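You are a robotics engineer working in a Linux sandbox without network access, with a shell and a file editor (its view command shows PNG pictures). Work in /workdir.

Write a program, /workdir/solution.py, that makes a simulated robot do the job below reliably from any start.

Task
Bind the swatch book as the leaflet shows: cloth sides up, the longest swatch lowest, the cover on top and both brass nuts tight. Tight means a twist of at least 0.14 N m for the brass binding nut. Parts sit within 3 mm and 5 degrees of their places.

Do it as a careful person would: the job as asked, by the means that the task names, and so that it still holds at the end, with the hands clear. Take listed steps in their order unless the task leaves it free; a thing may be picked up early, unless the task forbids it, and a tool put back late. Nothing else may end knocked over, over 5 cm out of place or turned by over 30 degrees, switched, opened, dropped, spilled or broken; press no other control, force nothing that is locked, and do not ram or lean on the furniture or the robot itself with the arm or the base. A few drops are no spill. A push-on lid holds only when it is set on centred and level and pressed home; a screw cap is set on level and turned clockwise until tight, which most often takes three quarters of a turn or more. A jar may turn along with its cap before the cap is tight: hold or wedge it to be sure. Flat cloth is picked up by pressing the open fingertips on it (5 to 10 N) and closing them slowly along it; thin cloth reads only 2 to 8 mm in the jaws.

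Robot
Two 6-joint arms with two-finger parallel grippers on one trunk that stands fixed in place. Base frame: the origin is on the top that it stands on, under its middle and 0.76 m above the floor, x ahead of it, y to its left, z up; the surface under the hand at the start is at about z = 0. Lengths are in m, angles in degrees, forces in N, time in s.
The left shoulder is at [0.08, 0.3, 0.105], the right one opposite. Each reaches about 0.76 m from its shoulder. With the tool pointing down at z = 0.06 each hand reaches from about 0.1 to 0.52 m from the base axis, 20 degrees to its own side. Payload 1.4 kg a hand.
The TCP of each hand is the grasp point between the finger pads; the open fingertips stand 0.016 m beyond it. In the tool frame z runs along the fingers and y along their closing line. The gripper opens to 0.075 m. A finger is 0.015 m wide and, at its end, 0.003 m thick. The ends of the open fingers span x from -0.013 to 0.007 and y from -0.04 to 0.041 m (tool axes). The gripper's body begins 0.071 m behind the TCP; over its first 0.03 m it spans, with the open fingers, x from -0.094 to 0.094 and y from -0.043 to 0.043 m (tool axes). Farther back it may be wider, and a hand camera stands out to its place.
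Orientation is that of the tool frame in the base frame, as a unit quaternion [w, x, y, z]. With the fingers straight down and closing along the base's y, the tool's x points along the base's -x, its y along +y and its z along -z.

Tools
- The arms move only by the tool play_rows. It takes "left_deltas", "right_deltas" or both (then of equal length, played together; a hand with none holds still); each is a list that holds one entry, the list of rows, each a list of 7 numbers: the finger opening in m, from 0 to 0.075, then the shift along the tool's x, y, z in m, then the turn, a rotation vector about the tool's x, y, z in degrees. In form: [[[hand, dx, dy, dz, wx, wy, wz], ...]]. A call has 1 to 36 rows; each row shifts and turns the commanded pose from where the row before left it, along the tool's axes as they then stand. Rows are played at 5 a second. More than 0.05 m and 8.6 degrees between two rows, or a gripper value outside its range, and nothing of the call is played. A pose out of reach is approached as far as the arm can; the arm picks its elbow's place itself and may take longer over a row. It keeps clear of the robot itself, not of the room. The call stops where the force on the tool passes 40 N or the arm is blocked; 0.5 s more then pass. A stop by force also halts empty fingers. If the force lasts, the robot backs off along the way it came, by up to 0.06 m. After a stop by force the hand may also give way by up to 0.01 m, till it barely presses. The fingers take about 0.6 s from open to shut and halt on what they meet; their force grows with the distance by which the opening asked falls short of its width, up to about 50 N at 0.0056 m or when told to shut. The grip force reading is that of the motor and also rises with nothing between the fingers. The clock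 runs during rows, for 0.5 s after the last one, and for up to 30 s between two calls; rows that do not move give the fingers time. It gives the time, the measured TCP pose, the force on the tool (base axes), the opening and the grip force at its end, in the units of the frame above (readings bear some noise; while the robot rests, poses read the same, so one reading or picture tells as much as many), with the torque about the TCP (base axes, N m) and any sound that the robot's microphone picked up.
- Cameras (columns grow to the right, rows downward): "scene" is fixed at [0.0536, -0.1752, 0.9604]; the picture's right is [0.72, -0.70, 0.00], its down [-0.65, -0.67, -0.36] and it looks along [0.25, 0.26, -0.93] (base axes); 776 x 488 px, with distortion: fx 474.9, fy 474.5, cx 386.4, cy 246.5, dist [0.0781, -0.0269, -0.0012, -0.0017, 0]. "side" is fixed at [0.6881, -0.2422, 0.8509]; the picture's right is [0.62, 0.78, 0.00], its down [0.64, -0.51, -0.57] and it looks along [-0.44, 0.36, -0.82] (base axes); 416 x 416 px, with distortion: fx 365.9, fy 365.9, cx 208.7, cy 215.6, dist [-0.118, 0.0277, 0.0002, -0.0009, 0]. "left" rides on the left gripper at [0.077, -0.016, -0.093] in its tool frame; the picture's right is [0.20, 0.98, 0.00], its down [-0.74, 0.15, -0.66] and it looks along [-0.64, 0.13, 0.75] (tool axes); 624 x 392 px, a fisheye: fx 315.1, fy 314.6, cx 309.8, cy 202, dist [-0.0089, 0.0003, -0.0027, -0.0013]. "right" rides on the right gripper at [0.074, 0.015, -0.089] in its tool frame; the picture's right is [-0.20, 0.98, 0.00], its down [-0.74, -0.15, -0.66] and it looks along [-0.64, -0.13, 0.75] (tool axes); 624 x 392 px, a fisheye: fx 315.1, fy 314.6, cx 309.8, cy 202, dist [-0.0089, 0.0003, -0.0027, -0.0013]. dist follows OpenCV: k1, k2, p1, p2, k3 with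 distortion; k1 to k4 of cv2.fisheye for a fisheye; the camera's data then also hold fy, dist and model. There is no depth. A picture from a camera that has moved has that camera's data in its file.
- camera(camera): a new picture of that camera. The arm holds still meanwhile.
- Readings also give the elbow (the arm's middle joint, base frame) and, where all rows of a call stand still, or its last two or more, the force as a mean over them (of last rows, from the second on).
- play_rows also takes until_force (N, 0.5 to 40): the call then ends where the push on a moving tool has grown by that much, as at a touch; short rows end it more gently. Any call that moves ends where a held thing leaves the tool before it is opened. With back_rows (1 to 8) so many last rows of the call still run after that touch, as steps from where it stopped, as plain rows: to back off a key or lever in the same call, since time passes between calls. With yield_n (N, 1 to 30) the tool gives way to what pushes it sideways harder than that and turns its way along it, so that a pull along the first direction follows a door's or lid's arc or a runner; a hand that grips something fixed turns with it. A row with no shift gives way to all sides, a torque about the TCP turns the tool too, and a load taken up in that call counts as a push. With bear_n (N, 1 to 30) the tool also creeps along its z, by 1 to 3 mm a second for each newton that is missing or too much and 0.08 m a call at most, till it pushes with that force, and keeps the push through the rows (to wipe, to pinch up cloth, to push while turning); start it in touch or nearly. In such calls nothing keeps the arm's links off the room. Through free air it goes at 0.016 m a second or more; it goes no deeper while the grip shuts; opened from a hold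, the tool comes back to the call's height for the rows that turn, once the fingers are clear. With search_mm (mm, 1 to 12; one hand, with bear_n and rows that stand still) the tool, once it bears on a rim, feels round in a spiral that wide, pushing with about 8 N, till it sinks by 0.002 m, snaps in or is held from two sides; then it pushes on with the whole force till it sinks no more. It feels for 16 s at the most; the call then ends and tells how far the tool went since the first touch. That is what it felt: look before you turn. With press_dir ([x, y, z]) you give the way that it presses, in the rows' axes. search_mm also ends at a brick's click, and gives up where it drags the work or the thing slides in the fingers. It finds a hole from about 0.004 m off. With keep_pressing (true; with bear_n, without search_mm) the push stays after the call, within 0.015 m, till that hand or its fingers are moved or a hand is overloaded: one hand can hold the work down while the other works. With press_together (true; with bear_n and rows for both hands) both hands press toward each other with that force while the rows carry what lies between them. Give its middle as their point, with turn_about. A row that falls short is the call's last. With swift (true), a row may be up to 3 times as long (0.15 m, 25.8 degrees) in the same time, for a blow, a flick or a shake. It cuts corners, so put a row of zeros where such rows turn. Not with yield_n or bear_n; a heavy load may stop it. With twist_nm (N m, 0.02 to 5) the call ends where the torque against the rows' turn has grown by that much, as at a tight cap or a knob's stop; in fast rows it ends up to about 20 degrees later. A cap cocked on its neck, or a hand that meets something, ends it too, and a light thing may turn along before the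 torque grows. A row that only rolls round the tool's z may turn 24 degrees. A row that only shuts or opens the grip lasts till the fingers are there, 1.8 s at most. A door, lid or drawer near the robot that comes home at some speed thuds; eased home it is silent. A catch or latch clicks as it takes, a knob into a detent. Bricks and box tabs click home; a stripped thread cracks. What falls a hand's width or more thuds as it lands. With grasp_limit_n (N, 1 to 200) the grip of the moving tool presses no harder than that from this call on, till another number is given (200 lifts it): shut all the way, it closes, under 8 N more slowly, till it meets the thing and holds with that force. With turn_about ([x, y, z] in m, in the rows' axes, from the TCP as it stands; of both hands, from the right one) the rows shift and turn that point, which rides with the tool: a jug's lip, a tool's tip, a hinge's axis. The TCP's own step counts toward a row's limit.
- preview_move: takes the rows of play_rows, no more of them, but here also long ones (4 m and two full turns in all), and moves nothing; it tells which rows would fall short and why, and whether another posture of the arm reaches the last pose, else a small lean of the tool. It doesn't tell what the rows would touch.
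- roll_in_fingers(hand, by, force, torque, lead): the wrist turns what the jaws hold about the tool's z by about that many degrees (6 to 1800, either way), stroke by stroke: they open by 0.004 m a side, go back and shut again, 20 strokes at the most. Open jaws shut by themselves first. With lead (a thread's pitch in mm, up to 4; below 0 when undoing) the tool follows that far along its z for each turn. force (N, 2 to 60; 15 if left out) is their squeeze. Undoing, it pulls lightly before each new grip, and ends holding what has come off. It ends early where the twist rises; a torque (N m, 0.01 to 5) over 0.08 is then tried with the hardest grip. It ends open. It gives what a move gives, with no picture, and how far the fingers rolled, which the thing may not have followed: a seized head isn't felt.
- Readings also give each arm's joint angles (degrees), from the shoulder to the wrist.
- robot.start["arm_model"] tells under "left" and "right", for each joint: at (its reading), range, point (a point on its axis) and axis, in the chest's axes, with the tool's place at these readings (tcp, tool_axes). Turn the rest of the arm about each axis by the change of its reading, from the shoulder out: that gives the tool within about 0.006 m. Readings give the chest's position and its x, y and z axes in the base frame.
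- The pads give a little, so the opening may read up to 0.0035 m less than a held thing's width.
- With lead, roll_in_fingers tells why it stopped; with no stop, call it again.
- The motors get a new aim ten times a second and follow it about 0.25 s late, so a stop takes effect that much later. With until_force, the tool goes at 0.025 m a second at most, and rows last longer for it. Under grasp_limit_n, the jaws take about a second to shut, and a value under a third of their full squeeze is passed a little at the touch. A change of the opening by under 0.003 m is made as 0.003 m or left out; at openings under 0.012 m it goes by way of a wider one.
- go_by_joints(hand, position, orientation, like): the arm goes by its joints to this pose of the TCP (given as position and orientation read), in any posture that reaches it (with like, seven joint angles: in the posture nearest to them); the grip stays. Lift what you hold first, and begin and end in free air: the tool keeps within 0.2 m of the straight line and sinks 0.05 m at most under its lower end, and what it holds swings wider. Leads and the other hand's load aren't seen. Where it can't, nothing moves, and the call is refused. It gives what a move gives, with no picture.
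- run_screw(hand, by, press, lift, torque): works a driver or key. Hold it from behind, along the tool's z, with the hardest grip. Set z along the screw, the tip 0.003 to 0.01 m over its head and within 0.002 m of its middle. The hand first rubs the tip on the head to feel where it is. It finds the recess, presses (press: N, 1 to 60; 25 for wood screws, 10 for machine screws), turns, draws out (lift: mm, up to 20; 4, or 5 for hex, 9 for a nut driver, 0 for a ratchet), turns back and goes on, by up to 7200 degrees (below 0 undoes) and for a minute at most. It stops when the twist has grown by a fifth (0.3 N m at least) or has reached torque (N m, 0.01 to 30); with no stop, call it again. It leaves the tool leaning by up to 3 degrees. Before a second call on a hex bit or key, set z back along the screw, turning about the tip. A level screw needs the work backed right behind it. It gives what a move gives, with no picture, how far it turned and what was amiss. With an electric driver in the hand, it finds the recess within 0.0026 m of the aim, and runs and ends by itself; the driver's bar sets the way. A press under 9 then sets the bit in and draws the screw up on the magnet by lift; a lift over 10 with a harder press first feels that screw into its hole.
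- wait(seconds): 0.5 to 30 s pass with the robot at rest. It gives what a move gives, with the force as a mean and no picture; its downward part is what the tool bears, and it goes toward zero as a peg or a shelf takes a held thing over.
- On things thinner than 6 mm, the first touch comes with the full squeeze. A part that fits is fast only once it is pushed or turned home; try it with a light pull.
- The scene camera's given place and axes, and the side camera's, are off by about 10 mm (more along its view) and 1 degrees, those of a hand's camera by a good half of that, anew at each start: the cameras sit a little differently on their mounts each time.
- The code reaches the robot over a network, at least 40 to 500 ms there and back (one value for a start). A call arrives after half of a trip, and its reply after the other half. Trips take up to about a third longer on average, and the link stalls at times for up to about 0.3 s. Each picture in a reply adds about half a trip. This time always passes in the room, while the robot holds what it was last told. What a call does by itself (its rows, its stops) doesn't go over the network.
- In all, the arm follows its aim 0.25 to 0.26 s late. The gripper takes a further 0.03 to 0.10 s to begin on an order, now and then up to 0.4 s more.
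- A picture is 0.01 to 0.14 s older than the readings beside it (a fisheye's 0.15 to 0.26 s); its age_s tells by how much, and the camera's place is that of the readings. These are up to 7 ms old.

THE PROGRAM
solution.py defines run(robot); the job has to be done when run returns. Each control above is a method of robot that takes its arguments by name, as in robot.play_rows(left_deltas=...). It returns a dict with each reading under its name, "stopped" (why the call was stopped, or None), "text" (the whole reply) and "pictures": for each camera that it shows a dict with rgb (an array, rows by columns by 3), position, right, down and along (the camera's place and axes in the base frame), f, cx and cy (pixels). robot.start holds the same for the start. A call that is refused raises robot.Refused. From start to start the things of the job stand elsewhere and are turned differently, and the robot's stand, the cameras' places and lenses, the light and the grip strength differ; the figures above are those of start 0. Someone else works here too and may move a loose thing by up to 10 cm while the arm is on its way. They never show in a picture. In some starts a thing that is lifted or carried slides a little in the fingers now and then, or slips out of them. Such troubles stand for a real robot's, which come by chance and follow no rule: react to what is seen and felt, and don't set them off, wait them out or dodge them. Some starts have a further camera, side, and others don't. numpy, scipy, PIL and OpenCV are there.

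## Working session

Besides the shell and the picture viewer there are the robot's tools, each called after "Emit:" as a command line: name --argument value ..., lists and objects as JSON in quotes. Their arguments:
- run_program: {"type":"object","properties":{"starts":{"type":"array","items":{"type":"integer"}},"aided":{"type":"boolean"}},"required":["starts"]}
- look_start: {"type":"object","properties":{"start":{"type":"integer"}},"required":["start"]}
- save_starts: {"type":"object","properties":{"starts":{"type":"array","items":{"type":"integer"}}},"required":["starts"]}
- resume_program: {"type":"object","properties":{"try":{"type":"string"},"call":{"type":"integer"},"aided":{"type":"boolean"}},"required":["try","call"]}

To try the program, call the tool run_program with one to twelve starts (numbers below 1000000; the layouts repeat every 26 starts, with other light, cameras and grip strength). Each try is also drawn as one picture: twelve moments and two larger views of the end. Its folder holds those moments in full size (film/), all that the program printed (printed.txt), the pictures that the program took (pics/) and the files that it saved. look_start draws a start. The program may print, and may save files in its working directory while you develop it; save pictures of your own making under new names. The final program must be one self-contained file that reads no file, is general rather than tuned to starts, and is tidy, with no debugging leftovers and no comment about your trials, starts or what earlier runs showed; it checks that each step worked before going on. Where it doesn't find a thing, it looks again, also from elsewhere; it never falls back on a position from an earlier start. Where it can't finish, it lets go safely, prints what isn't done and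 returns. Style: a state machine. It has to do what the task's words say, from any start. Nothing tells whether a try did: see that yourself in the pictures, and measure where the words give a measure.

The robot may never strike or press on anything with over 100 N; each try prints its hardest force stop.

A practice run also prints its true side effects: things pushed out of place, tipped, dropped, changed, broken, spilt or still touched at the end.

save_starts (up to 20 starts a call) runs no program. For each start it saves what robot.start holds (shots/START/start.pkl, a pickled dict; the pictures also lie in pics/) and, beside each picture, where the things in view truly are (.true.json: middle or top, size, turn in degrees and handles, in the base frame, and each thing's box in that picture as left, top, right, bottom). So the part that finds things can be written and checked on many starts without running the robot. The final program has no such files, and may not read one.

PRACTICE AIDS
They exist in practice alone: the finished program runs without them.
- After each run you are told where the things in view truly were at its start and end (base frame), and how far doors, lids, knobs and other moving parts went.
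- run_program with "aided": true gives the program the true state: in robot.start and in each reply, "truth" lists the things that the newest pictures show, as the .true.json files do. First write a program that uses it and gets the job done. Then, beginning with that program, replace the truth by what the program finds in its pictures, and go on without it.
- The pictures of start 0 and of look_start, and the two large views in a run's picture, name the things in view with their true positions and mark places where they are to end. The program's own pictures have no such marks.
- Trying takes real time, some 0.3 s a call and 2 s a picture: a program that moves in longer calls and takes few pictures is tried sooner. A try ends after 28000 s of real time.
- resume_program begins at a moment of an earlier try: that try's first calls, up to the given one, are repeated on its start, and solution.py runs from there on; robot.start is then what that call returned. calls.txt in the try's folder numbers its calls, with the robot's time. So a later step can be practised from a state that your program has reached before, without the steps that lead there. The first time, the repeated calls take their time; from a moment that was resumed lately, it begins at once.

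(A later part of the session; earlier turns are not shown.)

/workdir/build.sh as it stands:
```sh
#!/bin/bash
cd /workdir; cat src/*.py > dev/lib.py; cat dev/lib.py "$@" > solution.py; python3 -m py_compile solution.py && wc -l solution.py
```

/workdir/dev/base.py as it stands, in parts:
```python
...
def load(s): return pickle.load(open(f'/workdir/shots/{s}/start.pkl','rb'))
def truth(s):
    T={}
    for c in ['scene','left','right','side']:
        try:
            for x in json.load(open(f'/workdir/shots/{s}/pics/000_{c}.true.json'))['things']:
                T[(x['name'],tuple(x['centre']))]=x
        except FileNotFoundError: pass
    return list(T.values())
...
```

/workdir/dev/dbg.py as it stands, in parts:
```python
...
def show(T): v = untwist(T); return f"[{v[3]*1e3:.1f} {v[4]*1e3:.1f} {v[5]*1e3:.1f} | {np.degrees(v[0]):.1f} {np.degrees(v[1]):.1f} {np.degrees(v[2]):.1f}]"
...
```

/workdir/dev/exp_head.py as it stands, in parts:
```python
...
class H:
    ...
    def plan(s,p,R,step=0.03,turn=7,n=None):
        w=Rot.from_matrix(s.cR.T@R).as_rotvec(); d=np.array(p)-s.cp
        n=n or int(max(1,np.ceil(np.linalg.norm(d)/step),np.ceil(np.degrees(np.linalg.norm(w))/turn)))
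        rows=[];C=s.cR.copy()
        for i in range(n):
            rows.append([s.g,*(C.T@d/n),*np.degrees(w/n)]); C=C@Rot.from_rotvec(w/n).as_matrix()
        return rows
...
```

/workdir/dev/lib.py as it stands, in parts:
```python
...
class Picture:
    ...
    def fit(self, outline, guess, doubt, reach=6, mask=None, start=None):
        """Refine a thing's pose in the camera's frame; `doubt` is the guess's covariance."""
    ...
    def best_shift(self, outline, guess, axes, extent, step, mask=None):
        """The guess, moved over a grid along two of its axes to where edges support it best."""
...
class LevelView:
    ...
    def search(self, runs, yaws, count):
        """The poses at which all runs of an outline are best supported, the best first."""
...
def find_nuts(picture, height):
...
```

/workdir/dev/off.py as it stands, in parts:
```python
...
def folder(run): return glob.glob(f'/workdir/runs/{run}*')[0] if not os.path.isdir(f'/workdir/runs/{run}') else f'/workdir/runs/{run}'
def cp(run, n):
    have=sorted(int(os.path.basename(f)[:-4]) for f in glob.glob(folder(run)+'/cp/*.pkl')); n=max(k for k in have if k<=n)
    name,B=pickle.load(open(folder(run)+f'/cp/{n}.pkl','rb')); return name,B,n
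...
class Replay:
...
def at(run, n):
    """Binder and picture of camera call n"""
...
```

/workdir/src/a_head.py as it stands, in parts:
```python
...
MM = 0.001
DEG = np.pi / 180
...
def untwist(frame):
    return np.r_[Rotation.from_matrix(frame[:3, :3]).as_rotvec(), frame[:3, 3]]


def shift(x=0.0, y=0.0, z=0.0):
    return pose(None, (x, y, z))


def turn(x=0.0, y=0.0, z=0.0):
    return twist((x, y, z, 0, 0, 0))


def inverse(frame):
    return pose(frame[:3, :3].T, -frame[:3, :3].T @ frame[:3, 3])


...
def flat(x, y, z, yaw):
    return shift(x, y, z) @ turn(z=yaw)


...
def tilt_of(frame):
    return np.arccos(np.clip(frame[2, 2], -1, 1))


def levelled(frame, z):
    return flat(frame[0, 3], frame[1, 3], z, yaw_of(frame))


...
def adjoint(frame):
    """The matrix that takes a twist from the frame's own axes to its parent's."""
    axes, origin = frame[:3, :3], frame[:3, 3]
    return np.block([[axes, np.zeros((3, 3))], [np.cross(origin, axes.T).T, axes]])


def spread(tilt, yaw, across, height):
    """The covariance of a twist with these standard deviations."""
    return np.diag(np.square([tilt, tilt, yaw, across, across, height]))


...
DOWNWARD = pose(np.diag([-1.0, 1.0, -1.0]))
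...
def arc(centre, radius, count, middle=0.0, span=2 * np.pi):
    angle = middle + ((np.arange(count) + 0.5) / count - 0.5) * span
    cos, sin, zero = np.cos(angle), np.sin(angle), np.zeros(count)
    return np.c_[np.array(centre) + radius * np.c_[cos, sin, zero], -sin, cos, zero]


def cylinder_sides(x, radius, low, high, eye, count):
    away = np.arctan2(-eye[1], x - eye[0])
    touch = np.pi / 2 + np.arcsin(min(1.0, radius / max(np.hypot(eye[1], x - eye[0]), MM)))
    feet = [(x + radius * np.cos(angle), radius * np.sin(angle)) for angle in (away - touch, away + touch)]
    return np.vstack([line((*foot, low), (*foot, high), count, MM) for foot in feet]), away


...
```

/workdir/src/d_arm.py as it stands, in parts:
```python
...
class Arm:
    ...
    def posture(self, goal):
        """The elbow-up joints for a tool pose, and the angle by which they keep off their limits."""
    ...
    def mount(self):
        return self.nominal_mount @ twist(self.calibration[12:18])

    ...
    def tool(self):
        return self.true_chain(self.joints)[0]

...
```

View /workdir/v/a.png

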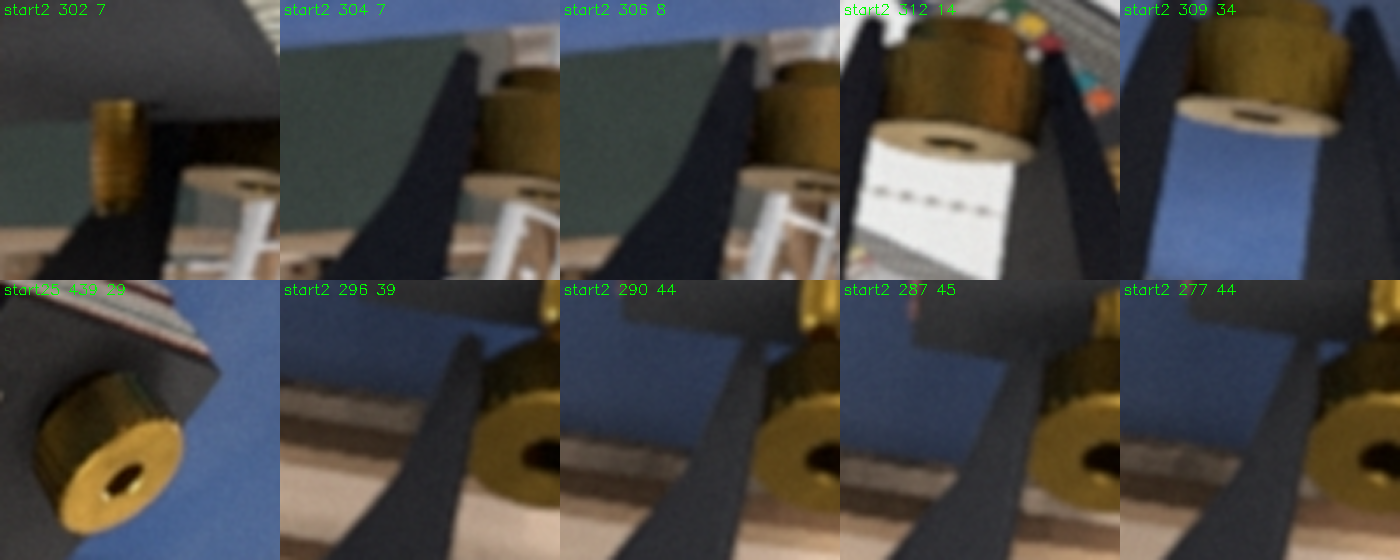

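```bash
cd /workdir; cat > dev/t12.py <<'EOF'
exec(open('/workdir/dev/off.py').read())
P=[]
for run,ns in (('012_start25',(276,279,281,287,290,294)),('012_start2',(254,257,259,265,268,304,306,309,312))):
    L=open(folder(run)+'/log.txt').read().split('\n'); n0=[int(l.split('#')[1].split()[0]) for l in L if 'line_up [9]' in l][0]
    name,B0,_=cp(run,n0)
    for n in ns: P.append((run,n,B0,*at(run,n)))
for H,Rr,Rb in ((9,10.45,2.9),(10,10.45,2.9),(11,10.45,2.9),(10,10.45,3.2),(11,10.45,3.2)):
    print('H',H,Rr,Rb); tot=0
    def ol(eye):
        sides, away = cylinder_sides(0, Rr*MM, -H*MM, 0, eye, 5)
        return {"rim": arc((0, 0, 0), Rr*MM, 48), "bore": arc((0, 0, 0), Rb*MM, 20),"foot": arc((0, 0, -H*MM), Rr*MM, 14, away + np.pi, 110 * DEG)}
    for run,n,B0,B,p in P:
        arm=B.arm; held=B0.held
        guess, pads = inverse(arm.mount) @ held, inverse(held) @ shift(z=10 * MM); lever = adjoint(pads)
        doubt = lever @ np.diag(np.square([.5 * DEG, 20 * DEG, 1.5 * DEG, 15 * MM, .3 * MM, 15 * MM])) @ lever.T
        starts = [guess] + [p.best_shift(ol, guess @ pads @ turn(y=s * DEG) @ inverse(pads), pads[:3, [0, 2]].T, 12 * MM, MM,p.lens) for s in (0, -7, 7, -15, 15, -25, 25,-35,35)]
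        f = max((p.fit(ol, guess, doubt, 4, p.lens, start) for start in starts), key=lambda fit: fit.score)
        Hh=arm.mount@f.in_camera; N=arm.tool@Hh; tot+=f.score
        T=max((x for x in B.robot.truth if 'binding nut' in x['name']),key=lambda x:x['centre'][2])
        print('  ',n,show(B0.plan.grip@Hh)+f" z {(N@shift(z=-.007))[2,3]*1e3:.1f} t {np.degrees(tilt_of(N)):.1f} "+' '.join(f"{f.matched[k]}" for k in f.matched),'TRUE',T['centre'][2]*1e3,T['tilt'])
    print(tot)
EOF
python3 dev/t12.py
```

```text
H 9 10.45 2.9
   276 [1.2 0.0 -1.9 | 0.1 -1.1 -0.4] z 83.4 t 1.2 37 15 14 TRUE 86.0 0
   279 [1.3 0.0 -2.0 | 0.1 -1.7 -0.4] z 73.7 t 5.3 41 20 14 TRUE 75.0 4
   281 [0.4 -0.1 -0.9 | 0.0 -0.5 -0.3] z 64.4 t 3.6 40 18 12 TRUE 65.0 3
   287 [0.5 -0.1 -1.1 | 0.1 -0.6 -0.4] z 63.1 t 2.8 40 18 13 TRUE 64.0 2
   290 [0.4 -0.1 -0.8 | 0.0 -0.2 -0.3] z 66.5 t 2.6 39 18 13 TRUE 67.0 3
   294 [0.2 -0.2 -0.7 | 0.1 1.3 -0.3] z 59.5 t 0.7 38 19 14 TRUE 60.0 0
   254 [2.2 0.4 -1.7 | -0.3 -1.8 -0.1] z 82.2 t 1.8 34 14 14 TRUE 85.0 1
   257 [1.8 0.3 -1.0 | -0.3 -2.7 -0.1] z 73.7 t 5.9 34 18 14 TRUE 77.0 3
   259 [0.6 0.2 0.4 | -0.2 -1.4 -0.0] z 63.2 t 6.0 33 18 12 TRUE 65.0 5
   265 [1.9 0.3 0.0 | -0.3 5.5 -0.1] z 56.9 t 1.5 39 16 13 TRUE 60.0 3
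   268 [1.4 0.1 0.7 | -0.2 6.2 -0.0] z 62.3 t 2.5 38 13 12 TRUE 64.0 2
   304 [4.2 0.0 2.1 | -0.1 39.8 0.1] z 82.9 t 13.0 37 17 4 TRUE 82.0 13
   306 [3.5 -0.0 2.9 | -0.1 39.8 0.1] z 81.5 t 13.5 40 19 5 TRUE 81.0 13
   309 [3.7 -0.0 2.7 | -0.1 39.0 0.1] z 86.6 t 23.7 42 20 4 TRUE 88.0 23
   312 [1.5 -0.1 2.3 | -0.1 38.6 0.1] z 87.1 t 2.6 39 17 9 TRUE 90.0 5
525.415
H 10 10.45 2.9
   276 [0.4 -0.1 -0.9 | 0.1 0.0 -0.4] z 84.4 t 0.1 38 15 0 TRUE 86.0 0
   279 [0.7 -0.1 -1.3 | 0.1 -0.9 -0.4] z 74.3 t 4.5 42 20 0 TRUE 75.0 4
   281 [0.6 -0.1 -1.1 | 0.0 -0.8 -0.4] z 64.2 t 3.9 40 18 5 TRUE 65.0 3
   287 [0.7 -0.0 -1.2 | 0.1 -0.8 -0.4] z 62.9 t 3.0 40 18 1 TRUE 64.0 2
   290 [1.1 0.0 -1.8 | 0.0 -1.3 -0.4] z 65.5 t 3.6 41 18 7 TRUE 67.0 3
   294 [0.9 -0.0 -1.5 | 0.0 0.2 -0.4] z 58.7 t 1.4 40 20 6 TRUE 60.0 0
   254 [3.7 0.5 -2.6 | -0.2 3.1 -0.1] z 81.3 t 3.2 41 8 13 TRUE 85.0 1
   257 [2.9 0.5 -2.2 | -0.3 -4.9 -0.1] z 72.6 t 8.0 28 16 11 TRUE 77.0 3
   259 [1.5 0.3 -0.6 | -0.2 -3.0 -0.1] z 62.2 t 7.5 30 19 8 TRUE 65.0 5
   265 [2.9 0.4 -1.1 | -0.4 4.7 -0.1] z 55.9 t 1.1 40 17 5 TRUE 60.0 3
   268 [2.6 0.3 -0.8 | -0.3 5.1 -0.1] z 61.0 t 3.6 39 17 12 TRUE 64.0 2
   304 [5.0 0.1 1.1 | -0.1 39.6 0.1] z 82.8 t 13.0 39 17 8 TRUE 82.0 13
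   306 [6.0 0.2 0.1 | -0.2 39.4 0.0] z 81.1 t 13.5 41 18 9 TRUE 81.0 13
   309 [6.2 0.3 -0.1 | -0.2 38.8 -0.0] z 84.7 t 23.6 45 19 10 TRUE 88.0 23
   312 [4.8 0.2 -1.7 | -0.2 38.2 0.0] z 86.4 t 3.1 41 17 10 TRUE 90.0 5
501.49844
H 11 10.45 2.9
   276 [-1.4 -0.4 1.5 | 0.2 2.2 -0.2] z 86.7 t 2.1 37 15 0 TRUE 86.0 0
   279 [-0.6 -0.3 0.4 | 0.1 1.0 -0.2] z 75.9 t 2.6 38 18 0 TRUE 75.0 4
   281 [-0.7 -0.3 0.6 | 0.1 1.0 -0.2] z 65.8 t 2.1 36 19 2 TRUE 65.0 3
   287 [-1.0 -0.4 1.0 | 0.1 1.5 -0.2] z 65.1 t 1.0 37 19 0 TRUE 64.0 2
   290 [-0.4 -0.3 0.2 | 0.1 0.9 -0.3] z 67.5 t 1.5 38 19 2 TRUE 67.0 3
   294 [-0.5 -0.3 0.2 | 0.1 2.1 -0.2] z 60.4 t 1.0 37 19 1 TRUE 60.0 0
   254 [4.7 0.6 -3.9 | -0.2 1.9 -0.2] z 80.1 t 2.0 37 12 3 TRUE 85.0 1
   257 [0.1 0.0 1.0 | -0.2 -0.1 0.0] z 75.6 t 3.3 35 18 0 TRUE 77.0 3
   259 [0.3 0.1 0.8 | -0.2 -0.9 -0.0] z 63.5 t 5.5 32 19 0 TRUE 65.0 5
   265 [1.8 0.2 0.2 | -0.3 5.7 -0.0] z 57.1 t 1.6 39 15 4 TRUE 60.0 3
   268 [2.8 0.4 -1.0 | -0.3 5.0 -0.1] z 60.8 t 3.7 38 17 0 TRUE 64.0 2
   304 [6.7 0.2 -0.8 | -0.2 39.4 0.0] z 82.6 t 13.1 40 16 2 TRUE 82.0 13
   306 [5.3 0.1 0.9 | -0.2 39.5 0.0] z 81.2 t 13.5 41 18 1 TRUE 81.0 13
   309 [5.1 0.2 1.1 | -0.1 38.9 0.0] z 85.5 t 23.7 44 20 1 TRUE 88.0 23
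   312 [2.8 0.0 0.7 | -0.1 38.5 0.1] z 86.8 t 2.7 39 16 2 TRUE 90.0 5
458.91144
H 10 10.45 3.2
   276 [1.5 0.1 -2.3 | 0.1 -1.4 -0.5] z 82.9 t 1.5 36 15 1 TRUE 86.0 0
   279 [2.6 0.2 -2.9 | 0.1 3.3 -0.5] z 72.8 t 0.4 35 15 14 TRUE 75.0 4
   281 [0.9 -0.0 -1.6 | 0.1 -1.1 -0.4] z 63.8 t 4.2 40 14 5 TRUE 65.0 3
   287 [0.9 -0.0 -1.5 | 0.1 -1.0 -0.4] z 62.6 t 3.2 41 12 2 TRUE 64.0 2
   290 [1.2 0.0 -1.9 | 0.1 -1.2 -0.4] z 65.4 t 3.5 41 11 7 TRUE 67.0 3
   294 [1.2 -0.0 -2.0 | 0.1 0.1 -0.4] z 58.2 t 1.5 38 17 9 TRUE 60.0 0
   254 [3.8 0.6 -2.8 | -0.2 2.7 -0.1] z 81.1 t 2.8 41 14 14 TRUE 85.0 1
   257 [3.8 0.5 -2.5 | -0.3 2.7 -0.1] z 72.2 t 0.7 35 11 13 TRUE 77.0 3
   259 [2.0 0.4 -1.4 | -0.3 -2.8 -0.1] z 61.4 t 7.4 34 14 8 TRUE 65.0 5
   265 [3.4 0.3 -0.8 | -0.2 10.2 -0.1] z 56.2 t 5.9 37 15 12 TRUE 60.0 3
   268 [2.7 0.4 -0.9 | -0.3 5.1 -0.1] z 60.9 t 3.6 39 12 12 TRUE 64.0 2
   304 [5.4 0.1 0.7 | -0.2 39.6 0.1] z 82.7 t 13.0 39 16 7 TRUE 82.0 13
   306 [6.0 0.2 0.0 | -0.2 39.4 0.0] z 81.1 t 13.5 40 18 9 TRUE 81.0 13
   309 [6.2 0.3 -0.1 | -0.2 38.8 -0.0] z 84.6 t 23.6 45 19 10 TRUE 88.0 23
   312 [4.7 0.3 -1.5 | -0.3 38.2 0.0] z 86.4 t 3.0 41 20 11 TRUE 90.0 5
489.37616
H 11 10.45 3.2
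   276 [-1.0 -0.3 1.0 | 0.1 1.9 -0.2] z 86.2 t 1.8 37 14 0 TRUE 86.0 0
   279 [-0.3 -0.3 0.1 | 0.1 0.7 -0.2] z 75.6 t 2.9 39 16 0 TRUE 75.0 4
   281 [-0.4 -0.3 0.1 | 0.1 0.6 -0.3] z 65.4 t 2.5 38 13 2 TRUE 65.0 3
   287 [-0.6 -0.3 0.4 | 0.1 1.0 -0.2] z 64.4 t 1.4 38 11 2 TRUE 64.0 2
   290 [-0.3 -0.3 -0.0 | 0.1 0.7 -0.2] z 67.2 t 1.7 38 11 3 TRUE 67.0 3
   294 [-0.1 -0.3 -0.3 | 0.1 1.7 -0.2] z 59.9 t 0.7 37 15 1 TRUE 60.0 0
   254 [4.6 0.6 -3.8 | -0.2 2.0 -0.2] z 80.2 t 2.1 37 10 3 TRUE 85.0 1
   257 [0.5 0.1 0.4 | -0.2 -0.5 0.0] z 75.0 t 3.7 35 13 0 TRUE 77.0 3
   259 [3.5 0.5 -2.4 | -0.3 2.9 -0.1] z 60.6 t 1.8 34 14 7 TRUE 65.0 5
   265 [1.9 0.2 0.0 | -0.3 5.6 -0.0] z 56.9 t 1.6 39 12 4 TRUE 60.0 3
   268 [3.9 0.4 -1.3 | -0.2 10.0 -0.1] z 60.7 t 1.5 39 15 6 TRUE 64.0 2
   304 [6.7 0.2 -0.7 | -0.2 39.4 0.0] z 82.6 t 13.0 40 16 2 TRUE 82.0 13
   306 [5.0 0.1 1.2 | -0.1 39.7 0.0] z 81.2 t 13.5 41 17 0 TRUE 81.0 13
   309 [5.2 0.2 1.0 | -0.1 38.9 0.0] z 85.4 t 23.7 44 18 1 TRUE 88.0 23
   312 [3.3 0.1 0.2 | -0.1 38.4 0.1] z 86.7 t 2.8 40 20 2 TRUE 90.0 5
434.92426
```

```bash
cd /workdir; cat > dev/t13.py <<'EOF'
exec(open('/workdir/dev/off.py').read())
P=[]
for run in ('012_start25','012_start2','012_start0','012_start4','012_start1','012_start18'):
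  R=Replay(run); k=0
  for n,what,args,r in R.R:
    if what!='camera' or args['camera'] not in ('left','right'): continue
    for x in r.get('truth',[]):
        if 'binding nut' in x['name'] and x['centre'][2]<.008:
            e=np.array(r['pictures'][args['camera']]['position'])-x['centre']; d=np.linalg.norm(e); el=np.degrees(np.arcsin(e[2]/d))
            if d<.19 and n>40 and k<14:
                B,p=at(run,n)
                if not B.arm.sightings or len(B.arm.sightings)<4: continue
                for s in find_nuts(p,.012):
                    if np.linalg.norm(s.frame[:2,3]-x['centre'][:2])<.03: P.append((run,n,p,s,el)); k+=1
print(len(P))
for H,Rr,Rf,Rb in ((9,10.45,10.45,2.9),(9,10.3,10.45,2.9),(9.2,10.2,10.3,2.85)):
    def ol(eye):
        sides, away = cylinder_sides(0, Rf*MM, -H*MM, 0, eye, 5)
        return {"rim": arc((0, 0, 0), Rr*MM, 48), "bore": arc((0, 0, 0), Rb*MM, 20),"sides":sides,"foot": arc((0, 0, -H*MM), Rf*MM, 14, away + np.pi, 110 * DEG)}
    o=[];tot=0;last=None
    for run,n,p,s,el in P:
        f=p.fit(ol,inverse(p.eye)@levelled(s.frame,s.frame[2,3]),spread(.5*DEG,DEG,.01,.01),3); F=p.eye@f.in_camera; tot+=f.score
        if run!=last: o.append('\n '+run); last=run
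        o.append(f"{F[2,3]*1e3-14:.1f}({el:.0f})")
    print(H,Rr,Rf,Rb,tot,' '.join(o))
EOF
python3 dev/t13.py
```

```text
20
9 10.45 10.45 2.9 1062.4648 
 012_start25 0.3(59) 0.8(58) 1.3(58) 1.1(57) 0.6(58) 1.0(58) 1.5(59) 1.7(58) 1.4(59) 0.9(57) 2.4(70) 1.7(56) 1.1(55) -1.4(58) 
 012_start2 -0.9(58) 
 012_start1 -4.4(57) -4.4(55) 
 012_start18 -5.0(73) -3.7(61) -1.8(60)
9 10.3 10.45 2.9 1062.7142 
 012_start25 1.8(59) 2.0(58) 2.5(58) 2.5(57) 2.1(58) 2.3(58) 3.1(59) 3.2(58) 3.0(59) 2.3(57) 4.5(70) 3.1(56) 2.5(55) -0.3(58) 
 012_start2 0.4(58) 
 012_start1 -2.0(57) -1.8(55) 
 012_start18 -3.7(73) -1.0(61) -0.7(60)
9.2 10.2 10.3 2.85 1048.573 
 012_start25 3.2(59) 3.4(58) 3.9(58) 3.7(57) 3.4(58) 3.6(58) 4.5(59) 4.4(58) 4.3(59) 3.5(57) 5.9(70) 4.6(56) 3.7(55) 1.1(58) 
 012_start2 1.4(58) 
 012_start1 -0.3(57) -0.4(55) 
 012_start18 -2.0(73) 0.4(61) 0.6(60)
```

```bash
cd /workdir; cat > dev/exp_5.py <<'EOF'

import pickle
def run(robot):
    out=[]
    for side in ('left','right'):
        a=Arm(robot,side); a.calibration[:]=0
        for z in (0.012,0.09):
          for bearing in ((-90,-60,-20,30) if side=='left' else (20,60)):
            for j6 in (-105,-70,-35,0,35,70,105):
                res=[]
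                for r in (200,180,160,145,130,115,100):
                    p=a.points[0][:2]+r*MM*np.array([np.cos(bearing*DEG),np.sin(bearing*DEG)])
                    goal=flat(*p,z,(bearing+j6)*DEG)@DOWNWARD
                    q,room=a.posture(goal)
                    mid=flat(*(a.points[0][:2]+.25*np.array([np.cos(bearing*DEG),np.sin(bearing*DEG)])),.12,(bearing+j6)*DEG)@DOWNWARD
                    rows=[];last=a.read_tool
                    for T in (mid,goal):
                        s=untwist(inverse(last)@T); rows.append([0.075,*map(float,s[3:]),*map(float,np.degrees(s[:3]))]); last=T
                    try: t=robot.preview_move(**{side+'_deltas':[rows]})['text']
                    except robot.Refused as e: t='REF '+str(e)
                    out.append((side,z,bearing,j6,r,q,room,t))
    pickle.dump(out,open('pv.pkl','wb'))
EOF
./build.sh dev/exp_5.py
```

```text
1420 solution.py
```

Emit:
run_program --starts '[4]'

```text
start 4: the program ran to its end; ended at 41 s after 588 calls; force stops 0; side effects: none; picture: runs/013_start4/film.png
truly, at the start (base frame, m): blue canvas swatch middle [0.317, -0.173, 0.015], turned -112.0 degrees; beige canvas swatch middle [0.167, 0.321, 0.015], turned -84.0 degrees; green canvas swatch middle [0.42, 0.348, 0.015], turned -84.0 degrees; yellow canvas swatch middle [0.159, -0.109, 0.015], turned -112.0 degrees; red canvas swatch middle [0.251, 0.33, 0.015], turned -84.0 degrees; grey canvas swatch middle [0.396, -0.204, 0.015], turned -112.0 degrees; teal canvas swatch middle [0.238, -0.141, 0.015], turned -112.0 degrees; orange canvas swatch middle [0.336, 0.339, 0.015], turned -84.0 degrees; swatch book cover middle [0.439, 0.074, 0.015], turned -115.0 degrees; brass binding nut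 middle [0.379, 0.185, 0.007], turned -84.0 degrees; brass binding nut middle [0.473, -0.015, 0.007], turned -36.0 degrees; rain hood middle [0.36, -0.4, 0.016], turned 0.0 degrees; swatch rest middle [0.293, 0.335, 0.007], turned -84.0 degrees; swatch rest middle [0.277, -0.157, 0.007], turned -112.0 degrees; cracked louver middle [0.23, -0.41, 0.017], turned 0.0 degrees; knurled hood nut middle [0.5, -0.49, 0.012], turned 0.0 degrees
truly, at the end (base frame, m): blue canvas swatch middle [0.317, -0.173, 0.015], turned -112.0 degrees; beige canvas swatch middle [0.167, 0.321, 0.015], turned -84.0 degrees; green canvas swatch middle [0.42, 0.348, 0.015], turned -84.0 degrees; yellow canvas swatch middle [0.159, -0.109, 0.015], turned -112.0 degrees; red canvas swatch middle [0.251, 0.33, 0.015], turned -84.0 degrees; grey canvas swatch middle [0.396, -0.204, 0.015], turned -112.0 degrees; teal canvas swatch middle [0.238, -0.141, 0.015], turned -112.0 degrees; orange canvas swatch middle [0.336, 0.339, 0.015], turned -84.0 degrees; swatch book cover middle [0.439, 0.074, 0.015], turned -115.0 degrees; brass binding nut middle [0.379, 0.185, 0.007], turned -84.0 degrees; brass binding nut middle [0.473, -0.015, 0.007], turned -36.0 degrees; rain hood middle [0.36, -0.4, 0.016], turned 0.0 degrees; swatch rest middle [0.293, 0.335, 0.007], turned -84.0 degrees; swatch rest middle [0.277, -0.157, 0.007], turned -112.0 degrees; cracked louver middle [0.23, -0.41, 0.017], turned 0.0 degrees; knurled hood nut middle [0.5, -0.49, 0.012], turned 0.0 degrees
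```

```bash
cd /workdir; python3 - <<'EOF'
import pickle,collections,re,numpy as np
O=pickle.load(open('runs/013_start4/pv.pkl','rb'))
c=collections.Counter(re.sub(r'[-\d.]+','#',o[-1]) for o in O)
for k,v in c.most_common(8): print(v,k[:300])
rows=collections.OrderedDict()
for side,z,b,j6,r,q,room,t in O:
    rows.setdefault((side,z,b),collections.OrderedDict()).setdefault(j6,[]).append(('B' if 'body' in t else '.' if 'short' not in t or 'no row' in t.lower() else 'x') if room>0.03 else ('b' if 'body' in t else '-'))
for k,v in rows.items(): print(k,'  '.join(f"{j}:{''.join(x)}" for j,x in v.items()))
EOF
```

```text
368 every row is in reach
71 left hand would fall short: row # (row #: the arm would meet the robot's body; short by # m and # degrees; no clear posture reaches the last pose from here; it does with the tool turned by [#, #, #] degrees about the base axes)
38 right hand would fall short: row # (row #: the arm would meet the robot's body; short by # m and # degrees; no clear posture reaches the last pose from here; it does with the tool turned by [#, #, #] degrees about the base axes)
33 left hand would fall short: row # (row #: the arm would meet the robot's body; short by # m and # degrees; no clear posture reaches the last pose from here)
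19 right hand would fall short: row # (row #: the arm would meet the robot's body; short by # m and # degrees; no clear posture reaches the last pose from here)
14 left hand would fall short: row # (row #: the arm would meet the robot's body; short by # m and # degrees; another posture of the arm reaches the last pose)
12 left hand would fall short: row #, # (row #: the arm would meet the robot's body; short by # m and # degrees; no clear posture reaches the last pose from here)
10 left hand would fall short: row #, # (row #: the arm would meet the robot's body; short by # m and # degrees; no clear posture reaches the last pose from here; it does with the tool turned by [#, #, #] degrees about the base axes)
('left', 0.012, -90) -105:xxxxxxx  -70:BBBBBBB  -35:BBBBBBB  0:BBBBBBB  35:B...BBB  70:..BBBBB  105:BBBBBBB
('left', 0.012, -60) -105:..BBBBB  -70:...BBBB  -35:...BBBB  0:..BBBBB  35:.......  70:.....BB  105:...BBBB
('left', 0.012, -20) -105:....BBB  -70:.....BB  -35:...BBBB  0:..BBBBB  35:.......  70:.....BB  105:....BBB
('left', 0.012, 30) -105:....BBB  -70:.....BB  -35:...BBBB  0:..BBBBB  35:......B  70:.....BB  105:...BBBB
('left', 0.09, -90) -105:xxxxxxx  -70:BBBBBBB  -35:BBBBBBB  0:BBBB..B  35:.......  70:......B  105:BBBBBBB
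('left', 0.09, -60) -105:.....BB  -70:......B  -35:.......  0:......B  35:.......  70:......B  105:.....BB
('left', 0.09, -20) -105:.....BB  -70:......B  -35:.......  0:......B  35:.......  70:......B  105:.....BB
('left', 0.09, 30) -105:.....BB  -70:......B  -35:.......  0:......B  35:.......  70:......B  105:.....BB
('right', 0.012, 20) -105:....BBB  -70:.....BB  -35:.......  0:..BBBBB  35:...BBBB  70:.....BB  105:....BBB
('right', 0.012, 60) -105:...BBBB  -70:.....BB  -35:.......  0:..BBBBB  35:...BBBB  70:...BBBB  105:..BBBBB
('right', 0.09, 20) -105:.....BB  -70:......B  -35:.......  0:......B  35:.......  70:......B  105:.....BB
('right', 0.09, 60) -105:.....BB  -70:......B  -35:.......  0:......B  35:.......  70:......B  105:.....BB
```

```bash
cd /workdir; python3 - <<'EOF'
import sys; sys.path.insert(0,'dev')
from lib import *
from base import load, truth
for s in range(26):
    T=truth(s); class_=type('R',(),{}); r=class_(); r.start=load(s); o=[]
    for side in ('left','right'):
        a=Arm(r,side); p=a.points[0][:2]
        for x in T:
            if 'canvas' in x['name'] or 'book cover' in x['name'] or 'binding nut' in x['name']:
                d=np.array(x['centre'][:2])-p
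                if np.hypot(*d)<.2: o.append(f"{side[0]} {x['name'].split()[0]} r{np.hypot(*d)*1e3:.0f} b{np.degrees(np.arctan2(d[1],d[0])):.0f} yaw{x['yaw']:.0f}")
    print(s,p.round(3),' | '.join(o))
EOF
python3 - <<'EOF'
import pickle
O=pickle.load(open('/workdir/runs/013_start4/pv.pkl','rb'))
for o in O:
    if o[:3]==('left',.012,-20) and o[4] in(160,130,115,100): print(o[3:5],o[-1][28:230])
EOF
```

```text
0 [ 0.06 -0.3 ] l beige r162 b26 yaw-112 | r yellow r175 b47 yaw-84
1 [ 0.06 -0.3 ] l beige r195 b30 yaw-89 | l brass r139 b-38 yaw-154 | r yellow r184 b57 yaw-74
2 [ 0.06 -0.3 ] l beige r132 b32 yaw-89
3 [ 0.06 -0.3 ] l beige r190 b58 yaw-106
4 [ 0.06 -0.3 ] l beige r109 b11 yaw-84 | l red r193 b9 yaw-84
5 [ 0.06 -0.3 ] l beige r130 b1 yaw-96 | r yellow r165 b39 yaw-77
6 [ 0.06 -0.3 ] l beige r134 b-8 yaw-68
7 [ 0.06 -0.3 ] l beige r195 b58 yaw-110 | l brass r146 b-53 yaw33
8 [ 0.06 -0.3 ] l beige r152 b25 yaw-103 | r yellow r191 b34 yaw-71
9 [ 0.06 -0.3 ] l beige r126 b10 yaw-100 | r yellow r156 b30 yaw-67
10 [ 0.06 -0.3 ] l beige r192 b30 yaw-97 | r yellow r176 b76 yaw-75
11 [ 0.06 -0.3 ] l beige r147 b16 yaw-86
12 [ 0.06 -0.3 ] l beige r111 b-8 yaw-85 | l red r194 b-2 yaw-85 | r yellow r142 b18 yaw-72
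13 [ 0.06 -0.3 ] l beige r154 b-9 yaw-78 | r yellow r186 b30 yaw-85
14 [ 0.06 -0.3 ] l beige r143 b24 yaw-74 | l brass r137 b-38 yaw-18 | r yellow r157 b61 yaw-68
15 [ 0.06 -0.3 ] 
16 [ 0.06 -0.3 ] l beige r179 b42 yaw-88
17 [ 0.06 -0.3 ] l beige r176 b35 yaw-107
18 [ 0.06 -0.3 ] l beige r137 b39 yaw-91 | l brass r154 b-37 yaw9
19 [ 0.06 -0.3 ] l beige r173 b24 yaw-68 | r yellow r177 b67 yaw-78
20 [ 0.06 -0.3 ] l beige r152 b13 yaw-96 | r yellow r179 b41 yaw-94
21 [ 0.06 -0.3 ] l beige r117 b-8 yaw-76 | l red r199 b1 yaw-76 | r yellow r183 b29 yaw-78
22 [ 0.06 -0.3 ] l beige r180 b11 yaw-98 | r yellow r158 b26 yaw-83
23 [ 0.06 -0.3 ] l beige r156 b47 yaw-81 | r yellow r185 b69 yaw-73
24 [ 0.06 -0.3 ] l beige r115 b22 yaw-78 | l red r199 b18 yaw-78 | r yellow r189 b80 yaw-91
25 [ 0.06 -0.3 ] l beige r162 b-23 yaw-70 | r yellow r154 b32 yaw-91
(-105, 160) 
(-105, 130) row 2 (row 2: the arm would meet the robot's body; short by 0.005 m and 0.0 degrees; no clear posture reaches the last pose from here; it does with the tool turned by [9.0, 12.0, 0.0] degrees about the 
(-105, 115) row 2 (row 2: the arm would meet the robot's body; short by 0.027 m and 0.0 degrees; no clear posture reaches the last pose from here; it does with the tool turned by [17.0, 25.0, 0.0] degrees about the
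(-105, 100) row 2 (row 2: the arm would meet the robot's body; short by 0.045 m and 0.0 degrees; no clear posture reaches the last pose from here; it does with the tool turned by [17.0, 25.0, 0.0] degrees about the
(-70, 160) 
(-70, 130) 
(-70, 115) row 2 (row 2: the arm would meet the robot's body; short by 0.016 m and 0.0 degrees; no clear posture reaches the last pose from here; it does with the tool turned by [0.0, 15.0, 0.0] degrees about the 
(-70, 100) row 2 (row 2: the arm would meet the robot's body; short by 0.038 m and 0.0 degrees; no clear posture reaches the last pose from here; it does with the tool turned by [0.0, 30.0, 0.0] degrees about the 
(-35, 160) 
(-35, 130) row 2 (row 2: the arm would meet the robot's body; short by 0.021 m and 0.0 degrees; no clear posture reaches the last pose from here; it does with the tool turned by [-9.0, 12.0, 0.0] degrees about the
(-35, 115) row 2 (row 2: the arm would meet the robot's body; short by 0.037 m and 0.0 degrees; no clear posture reaches the last pose from here; it does with the tool turned by [-9.0, 12.0, 0.0] degrees about the
(-35, 100) row 2 (row 2: the arm would meet the robot's body; short by 0.053 m and 0.0 degrees; no clear posture reaches the last pose from here; it does with the tool turned by [-17.0, 25.0, 0.0] degrees about th
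(0, 160) row 2 (row 2: the arm would meet the robot's body; short by 0.006 m and 0.0 degrees; no clear posture reaches the last pose from here; it does with the tool turned by [-6.0, 14.0, 0.0] degrees about the
(0, 130) row 2 (row 2: the arm would meet the robot's body; short by 0.038 m and 0.0 degrees; no clear posture reaches the last pose from here; it does with the tool turned by [-13.0, 27.0, 0.0] degrees about th
(0, 115) row 2 (row 2: the arm would meet the robot's body; short by 0.051 m and 0.0 degrees; no clear posture reaches the last pose from here; it does with the tool turned by [10.0, 28.0, 0.0] degrees about the
(0, 100) row 2 (row 2: the arm would meet the robot's body; short by 0.065 m and 0.0 degrees; no clear posture reaches the last pose from here; it does with the tool turned by [27.0, 13.0, 0.0] degrees about the
(35, 160) 
(35, 130) 
(35, 115) 
(35, 100) 
(70, 160) 
(70, 130) 
(70, 115) row 2 (row 2: the arm would meet the robot's body; short by 0.016 m and 0.0 degrees; no clear posture reaches the last pose from here; it does with the tool turned by [-15.0, -1.0, 0.0] degrees about th
(70, 100) row 2 (row 2: the arm would meet the robot's body; short by 0.035 m and 0.0 degrees; no clear posture reaches the last pose from here; it does with the tool turned by [-30.0, -3.0, 0.0] degrees about th
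(105, 160) 
(105, 130) row 2 (row 2: the arm would meet the robot's body; short by 0.009 m and 0.0 degrees; no clear posture reaches the last pose from here; it does with the tool turned by [-11.0, -10.0, 0.0] degrees about t
(105, 115) row 2 (row 2: the arm would meet the robot's body; short by 0.03 m and 0.0 degrees; no clear posture reaches the last pose from here; it does with the tool turned by [-19.0, 23.0, 0.0] degrees about the
(105, 100) row 2 (row 2: the arm would meet the robot's body; short by 0.047 m and 0.0 degrees; no clear posture reaches the last pose from here; it does with the tool turned by [3.0, 30.0, 0.0] degrees about the 
```

```bash
cd /workdir; cat > dev/exp_5.py <<'EOF'

import pickle
def run(robot):
    out=[]; a=Arm(robot,'left'); a.calibration[:]=0
    cases=[(b,z,op,0,0) for b in (-20,10,40) for z in (0.026,) for op in (.075,)]+[(10,z,op,0,0) for z,op in ((.012,.075),(.05,.075),(.09,.075),(.026,.04),(.026,.064))]
    cases+=[(10,.026,.075,p,0) for p in (-24,-12,12,24)]+[(10,.026,.075,0,r) for r in (-12,-6,6,12)]
    for case in cases:
        bearing,z,op,pitch,roll=case
        for j6 in range(-110,111,10):
            u=np.array([np.cos(bearing*DEG),np.sin(bearing*DEG)])
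            at=lambda r,zz: flat(*(a.points[0][:2]+r*u),zz,(bearing+j6)*DEG)@DOWNWARD@turn(y=pitch*DEG)@turn(x=roll*DEG)
            rows=[];last=a.read_tool
            for T in (at(.25,z),at(.08,z)):
                s=untwist(inverse(last)@T); rows.append([op,*map(float,s[3:]),*map(float,np.degrees(s[:3]))]); last=T
            try: t=robot.preview_move(left_deltas=[rows])['text']
            except robot.Refused as e: t='REF '+str(e)
            out.append((case,j6,t))
    pickle.dump(out,open('pv.pkl','wb'))
EOF
./build.sh dev/exp_5.py
```

```text
1416 solution.py
```

Emit:
run_program --starts '[4]'

```text
start 4: the program ran to its end; ended at 24 s after 368 calls; force stops 0; side effects: none; picture: runs/014_start4/film.png
truly, at the start (base frame, m): blue canvas swatch middle [0.317, -0.173, 0.015], turned -112.0 degrees; beige canvas swatch middle [0.167, 0.321, 0.015], turned -84.0 degrees; green canvas swatch middle [0.42, 0.348, 0.015], turned -84.0 degrees; yellow canvas swatch middle [0.159, -0.109, 0.015], turned -112.0 degrees; red canvas swatch middle [0.251, 0.33, 0.015], turned -84.0 degrees; grey canvas swatch middle [0.396, -0.204, 0.015], turned -112.0 degrees; teal canvas swatch middle [0.238, -0.141, 0.015], turned -112.0 degrees; orange canvas swatch middle [0.336, 0.339, 0.015], turned -84.0 degrees; swatch book cover middle [0.439, 0.074, 0.015], turned -115.0 degrees; brass binding nut middle [0.379, 0.185, 0.007], turned -84.0 degrees; brass binding nut middle [0.473, -0.015, 0.007], turned -36.0 degrees; rain hood middle [0.36, -0.4, 0.016], turned 0.0 degrees; swatch rest middle [0.293, 0.335, 0.007], turned -84.0 degrees; swatch rest middle [0.277, -0.157, 0.007], turned -112.0 degrees; cracked louver middle [0.23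, -0.41, 0.017], turned 0.0 degrees; knurled hood nut middle [0.5, -0.49, 0.012], turned 0.0 degrees
truly, at the end (base frame, m): blue canvas swatch middle [0.317, -0.173, 0.015], turned -112.0 degrees; beige canvas swatch middle [0.167, 0.321, 0.015], turned -84.0 degrees; green canvas swatch middle [0.42, 0.348, 0.015], turned -84.0 degrees; yellow canvas swatch middle [0.159, -0.109, 0.015], turned -112.0 degrees; red canvas swatch middle [0.251, 0.33, 0.015], turned -84.0 degrees; grey canvas swatch middle [0.396, -0.204, 0.015], turned -112.0 degrees; teal canvas swatch middle [0.238, -0.141, 0.015], turned -112.0 degrees; orange canvas swatch middle [0.336, 0.339, 0.015], turned -84.0 degrees; swatch book cover middle [0.439, 0.074, 0.015], turned -115.0 degrees; brass binding nut middle [0.379, 0.185, 0.007], turned -84.0 degrees; brass binding nut middle [0.473, -0.015, 0.007], turned -36.0 degrees; rain hood middle [0.36, -0.4, 0.016], turned 0.0 degrees; swatch rest middle [0.293, 0.335, 0.007], turned -84.0 degrees; swatch rest middle [0.277, -0.157, 0.007], turned -112.0 degrees; cracked louver middle [0.23, -0.41, 0.017], turned 0.0 degrees; knurled hood nut middle [0.5, -0.49, 0.012], turned 0.0 degrees
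```

```bash
cd /workdir; python3 - <<'EOF'
import pickle,collections,re,numpy as np
O=pickle.load(open('runs/014_start4/pv.pkl','rb'))
rows=collections.OrderedDict()
for case,j6,t in O:
    m=re.search(r'short by ([\d.]+) m',t)
    rows.setdefault(case,[]).append('  . ' if not m else f"{80+float(m.group(1))*1e3:3.0f}"+('!' if 'row 1' in t else ' ' if 'body' in t else '?'))
print(' '*26+''.join(f"{j:<4d}" for j in range(-110,111,10)))
for k,v in rows.items(): print(str(k).ljust(26)+''.join(v))
EOF
```

```text
                          -110-100-90 -80 -70 -60 -50 -40 -30 -20 -10 0   10  20  30  40  50  60  70  80  90  100 110 
(-20, 0.026, 0.075, 0, 0) 141 135 132 132 129 123 112 134 157 164 164 163 145 121  88  95 109 120 129 132 132 134 143 
(10, 0.026, 0.075, 0, 0)  143 135 129 129 126 120 114 133 153 161 164 161 144 121  91  94 107 118 126 132 134 137 145 
(40, 0.026, 0.075, 0, 0)  141 133 131 129 127 122 114 135 156 163 166 163 147 119 117 123 127 127 129 135 139 144 145 
(10, 0.012, 0.075, 0, 0)  140 131 125 122 120 114 122 136 156 164 166 164 150 128 112  90 102 114 124 129 131 133 140 
(10, 0.05, 0.075, 0, 0)   143 135 130 131 129 123 114 128 146 153 157 152 130 102  87  96 107 119 126 132 133 136 143 
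(10, 0.09, 0.075, 0, 0)   128 122 117 116 115 112 107  98 100 113 120 116  87   .  87  96 103 110 117 119 119 122 129 
(10, 0.026, 0.04, 0, 0)   143 135 129 129 126 120 114 133 153 161 164 161 144 121  91  94 107 118 126 132 134 137 145 
(10, 0.026, 0.064, 0, 0)  143 135 129 129 126 120 114 133 153 161 164 161 144 121  91  94 107 118 126 132 134 137 145 
(10, 0.026, 0.075, -24, 0)209?135 132 133 133 134 131 135 176 200 203 202 189 158 119 120 130 136 137 135 133 135 218?
(10, 0.026, 0.075, -12, 0)143 136 132 132 132 131 123 146 167 183 188 187 171 144 120 110 122 129 134 135 135 136 140 
(10, 0.026, 0.075, 12, 0) 140 131 127 123 118 107 115 131 138 140 142 137 122 103  85   .  89 104 117 126 132 134 143 
(10, 0.026, 0.075, 24, 0) 132 127 122 116 104 102 112 119 120 118 118 113 103  91   .   .   .  87 103 117 127 133 151 
(10, 0.026, 0.075, 0, -12)155 144 136 133 129 120 145 162 170 170 166 149 125  98  84  90 100 109 116 119 119 124 129 
(10, 0.026, 0.075, 0, -6) 150 140 134 132 129 121 131 150 162 165 166 157 134 112  85  93 104 114 121 126 127 129 136 
(10, 0.026, 0.075, 0, 6)  136 128 125 123 122 117 110 117 141 154 160 162 154 132 118  96 110 122 132 138 140 142 150 
(10, 0.026, 0.075, 0, 12) 128 122 118 117 117 112 106  96 126 146 156 164 161 147 129 103 108 124 134 142 144 146 152 
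```

```bash
cd /workdir; cat > dev/coll.py <<'EOF'
import sys; sys.path.insert(0,'/workdir/dev')
from lib import *
import pickle,re
from scipy.optimize import least_squares
O=pickle.load(open('/workdir/runs/014_start4/pv.pkl','rb')); D=[]
for (b,z,op,p,r),j6,t in O:
    m=re.search(r'short by ([\d.]+) m',t)
    if m and 'body' in t and op==.075 and b!=40: D.append((flat(0,0,z,j6*DEG)@DOWNWARD@turn(y=p*DEG)@turn(x=r*DEG),.08+float(m.group(1)),(b,z,p,r,j6)))
F=np.array([d[0] for d in D]); lim=np.array([d[1] for d in D])
def limit(x,F):
    H=x[0]; S=x[1:].reshape(-1,4); C=np.einsum('nij,kj->nki',F[:,:3,:3],S[:,:3])+F[:,None,:3,3]
    h=S[:,3]**2-C[...,1]**2-np.maximum(C[...,2]-H,0)**2
    return (-C[...,0]+np.sign(h)*np.sqrt(np.abs(h)+1e-6)).max(1)
rng=np.random.default_rng(0)
for n in (4,5):
  best=None
  for k in range(40):
    x0=np.r_[.1,0,.06,-.055,.072,0,-.06,-.055,.072,.09,-.018,-.09,.07,-.06,0,-.085,.08,.09,-.018,-.06,.07][:1+4*n]+rng.normal(0,.015,1+4*n)
    s=least_squares(lambda x:limit(x,F)-lim,x0,loss='soft_l1',f_scale=.003)
    if best is None or s.cost<best.cost: best=s
  e=best.fun*1e3; print(n,(best.x[0]*1e3).round(),(best.x[1:].reshape(-1,4)*1e3).round(),'rms',e.std().round(1),'under',np.sort(e)[:8].round(),'over',np.sort(e)[-5:].round())
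  print([D[i][2] for i in np.argsort(e)[:8]])
EOF
python3 dev/coll.py
```

```text
4 122.0 [[  1.  63. -63.  70.]
 [  3. -51. -59.  77.]
 [ 94. -21. -95.  69.]
 [-46.   0. -63. 134.]] rms 4.3 under [-18. -18. -16. -15. -12. -12. -11. -10.] over [10. 10. 12. 12. 19.]
[(10, 0.026, -24, 0, 20), (10, 0.012, 0, 0, 30), (10, 0.026, -24, 0, 10), (10, 0.026, -12, 0, 30), (10, 0.026, 0, -12, 20), (10, 0.026, -24, 0, 0), (10, 0.026, -24, 0, -20), (10, 0.026, 24, 0, 110)]
5 106.0 [[   0.   63.  -58.   70.]
 [ -21.  -15.  -58.  119.]
 [  94.  -20. -108.   73.]
 [ -38.   13.  -57.  121.]
 [  96.  -23.  -70.   61.]] rms 3.4 under [-16. -10.  -9.  -9.  -9.  -9.  -8.  -8.] over [ 7.  7.  7. 10. 11.]
[(10, 0.026, -12, 0, 30), (10, 0.09, 0, 0, 50), (10, 0.026, 0, -12, 20), (10, 0.026, 24, 0, -50), (10, 0.026, 24, 0, 110), (10, 0.012, 0, 0, 30), (10, 0.09, 0, 0, 40), (10, 0.09, 0, 0, 60)]
```

```bash
cd /workdir; grep -n -B3 -A8 "meet" runs/012_start4/log.txt | head -40 | cut -c1-220; ls runs/012_start4/pics | sed -n 18,34p | tr '\n' ' '; ls runs/012_start25/pics | sed -n 12,60p | tr '\n' ' '
```

```text
29-  78.1 #46 choose [1] right
30-    plan left (161.9 365.6 17.0 yaw -82.8 tilt 0.0 0.0) S 0 
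31-  78.1 #46 approach [1] right
32:    ! 48 play_rows {} left hand out of reach, approached as far as the arm can: row 16 (row 16: the arm would meet the robot's body; short by 0.004 m and 2.0 degrees)
33-  SETBACK the left arm was stopped on its way: None
34-  85.8 #48 recover [1] left
35-    seen 162@(162,366,14,-84) 96@(329,354,14,-84) 146@(400,391,18,-83)
36-  87.6 #51 choose [1] left
37-    plan left (162.4 365.9 13.7 yaw -83.6 tilt 1.9 0.2) S 0 
38-  87.6 #51 approach [1] left
39:    ! 52 play_rows {} left hand out of reach, approached as far as the arm can: row 2 (row 2: the arm would meet the robot's body; short by 0.004 m and 2.0 degrees)
40-  SETBACK the left arm was stopped on its way: None
41-  89.1 #52 recover [1] left
42-    seen 161@(162,366,13,-84) 126@(246,360,14,-84) 146@(401,390,15,-84)
43-  90.9 #55 choose [1] left
44-    plan left (161.8 365.8 13.0 yaw -83.5 tilt 1.5 0.3) S 0 
45-  90.9 #55 approach [1] left
46:    ! 56 play_rows {} left hand out of reach, approached as far as the arm can: row 1 (row 1: the arm would meet the robot's body; short by 0.003 m and 1.0 degrees)
47-  SETBACK the left arm was stopped on its way: None
48-  92.1 #56 recover [1] left
49-    seen 161@(163,366,14,-83) 96@(333,354,13,-84)
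50-  93.9 #59 choose [1] left
51-    plan left (162.7 366.1 14.4 yaw -83.5 tilt 1.9 0.7) S 0 
52-  93.9 #59 approach [1] left
53-    seen 98@(334,354,11,-84) 162@(162,366,13,-83) 132@(249,360,11,-83) 147@(402,391,16,-83)
54-    measure (171.3 320.8 15.0 yaw -83.0 tilt 0.0 0.0) spine:18/18 near:47/47 far:42/47 hole 0:9/20 hole 1:4/20 end:14/14 TRUE(167 321 15 yaw -84 tilt 0)
55-    plan left (165.8 365.5 17.0 yaw -83.0 tilt 0.0 0.0) S 0 
56-  95.7 #61 grasp [1] left
57:    ! 62 play_rows {} left hand out of reach, approached as far as the arm can: row 1 (row 1: the arm would meet the robot's body; short by 0.018 m and 1.0 degrees)
58-  SETBACK the left arm was stopped: None
59-  96.9 #62 recover [1] left
60-    seen 97@(337,354,15,-84) 161@(165,366,17,-83)
61-  98.7 #65 choose [1] left
62-    plan left (165.4 365.6 17.5 yaw -83.2 tilt 2.2 0.6) S 0 
63-  98.7 #65 approach [1] left
64-    seen 161@(166,365,17,-83)
65-    measure (171.4 320.5 15.1 yaw -83.1 tilt 0.0 0.0) spine:18/18 near:47/47 far:40/47 hole 0:8/20 hole 1:4/20 end:14/14 TRUE(167 321 15 yaw -84 tilt 0)
66-    plan left (166.0 365.1 17.1 yaw -83.1 tilt 0.0 0.0) S 0 
67- 100.5 #67 grasp [1] left
68:    ! 68 play_rows {} left hand out of reach, approached as far as the arm can: row 1 (row 1: the arm would meet the robot's body; short by 0.018 m and 1.0 degrees)
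014_left.png 016_left.json 016_left.png 019_left.json 019_left.png 023_right.json 023_right.png 026_right.json 026_right.png 028_right.json 028_right.png 031_right.json 031_right.png 033_right.json 033_right.png 038_right.json 038_right.png 006_left.png 009_left.json 009_left.png 011_left.json 011_left.png 014_left.json 014_left.png 016_left.json 016_left.png 019_left.json 019_left.png 021_left.json 021_left.png 024_left.json 024_left.png 027_left.json 027_left.png 031_right.json 031_right.png 034_right.json 034_right.png 036_right.json 036_right.png 039_right.json 039_right.png 041_right.json 041_right.png 046_right.json 046_right.png 050_right.json 050_right.png 052_right.json 052_right.png 058_right.json 058_right.png 064_right.json 064_right.png 069_left.json 069_left.png 071_left.json 071_left.png 076_left.json 076_left.png 080_left.json 080_left.png 082_left.json 082_left.png 089_left.json 089_left.png 
```

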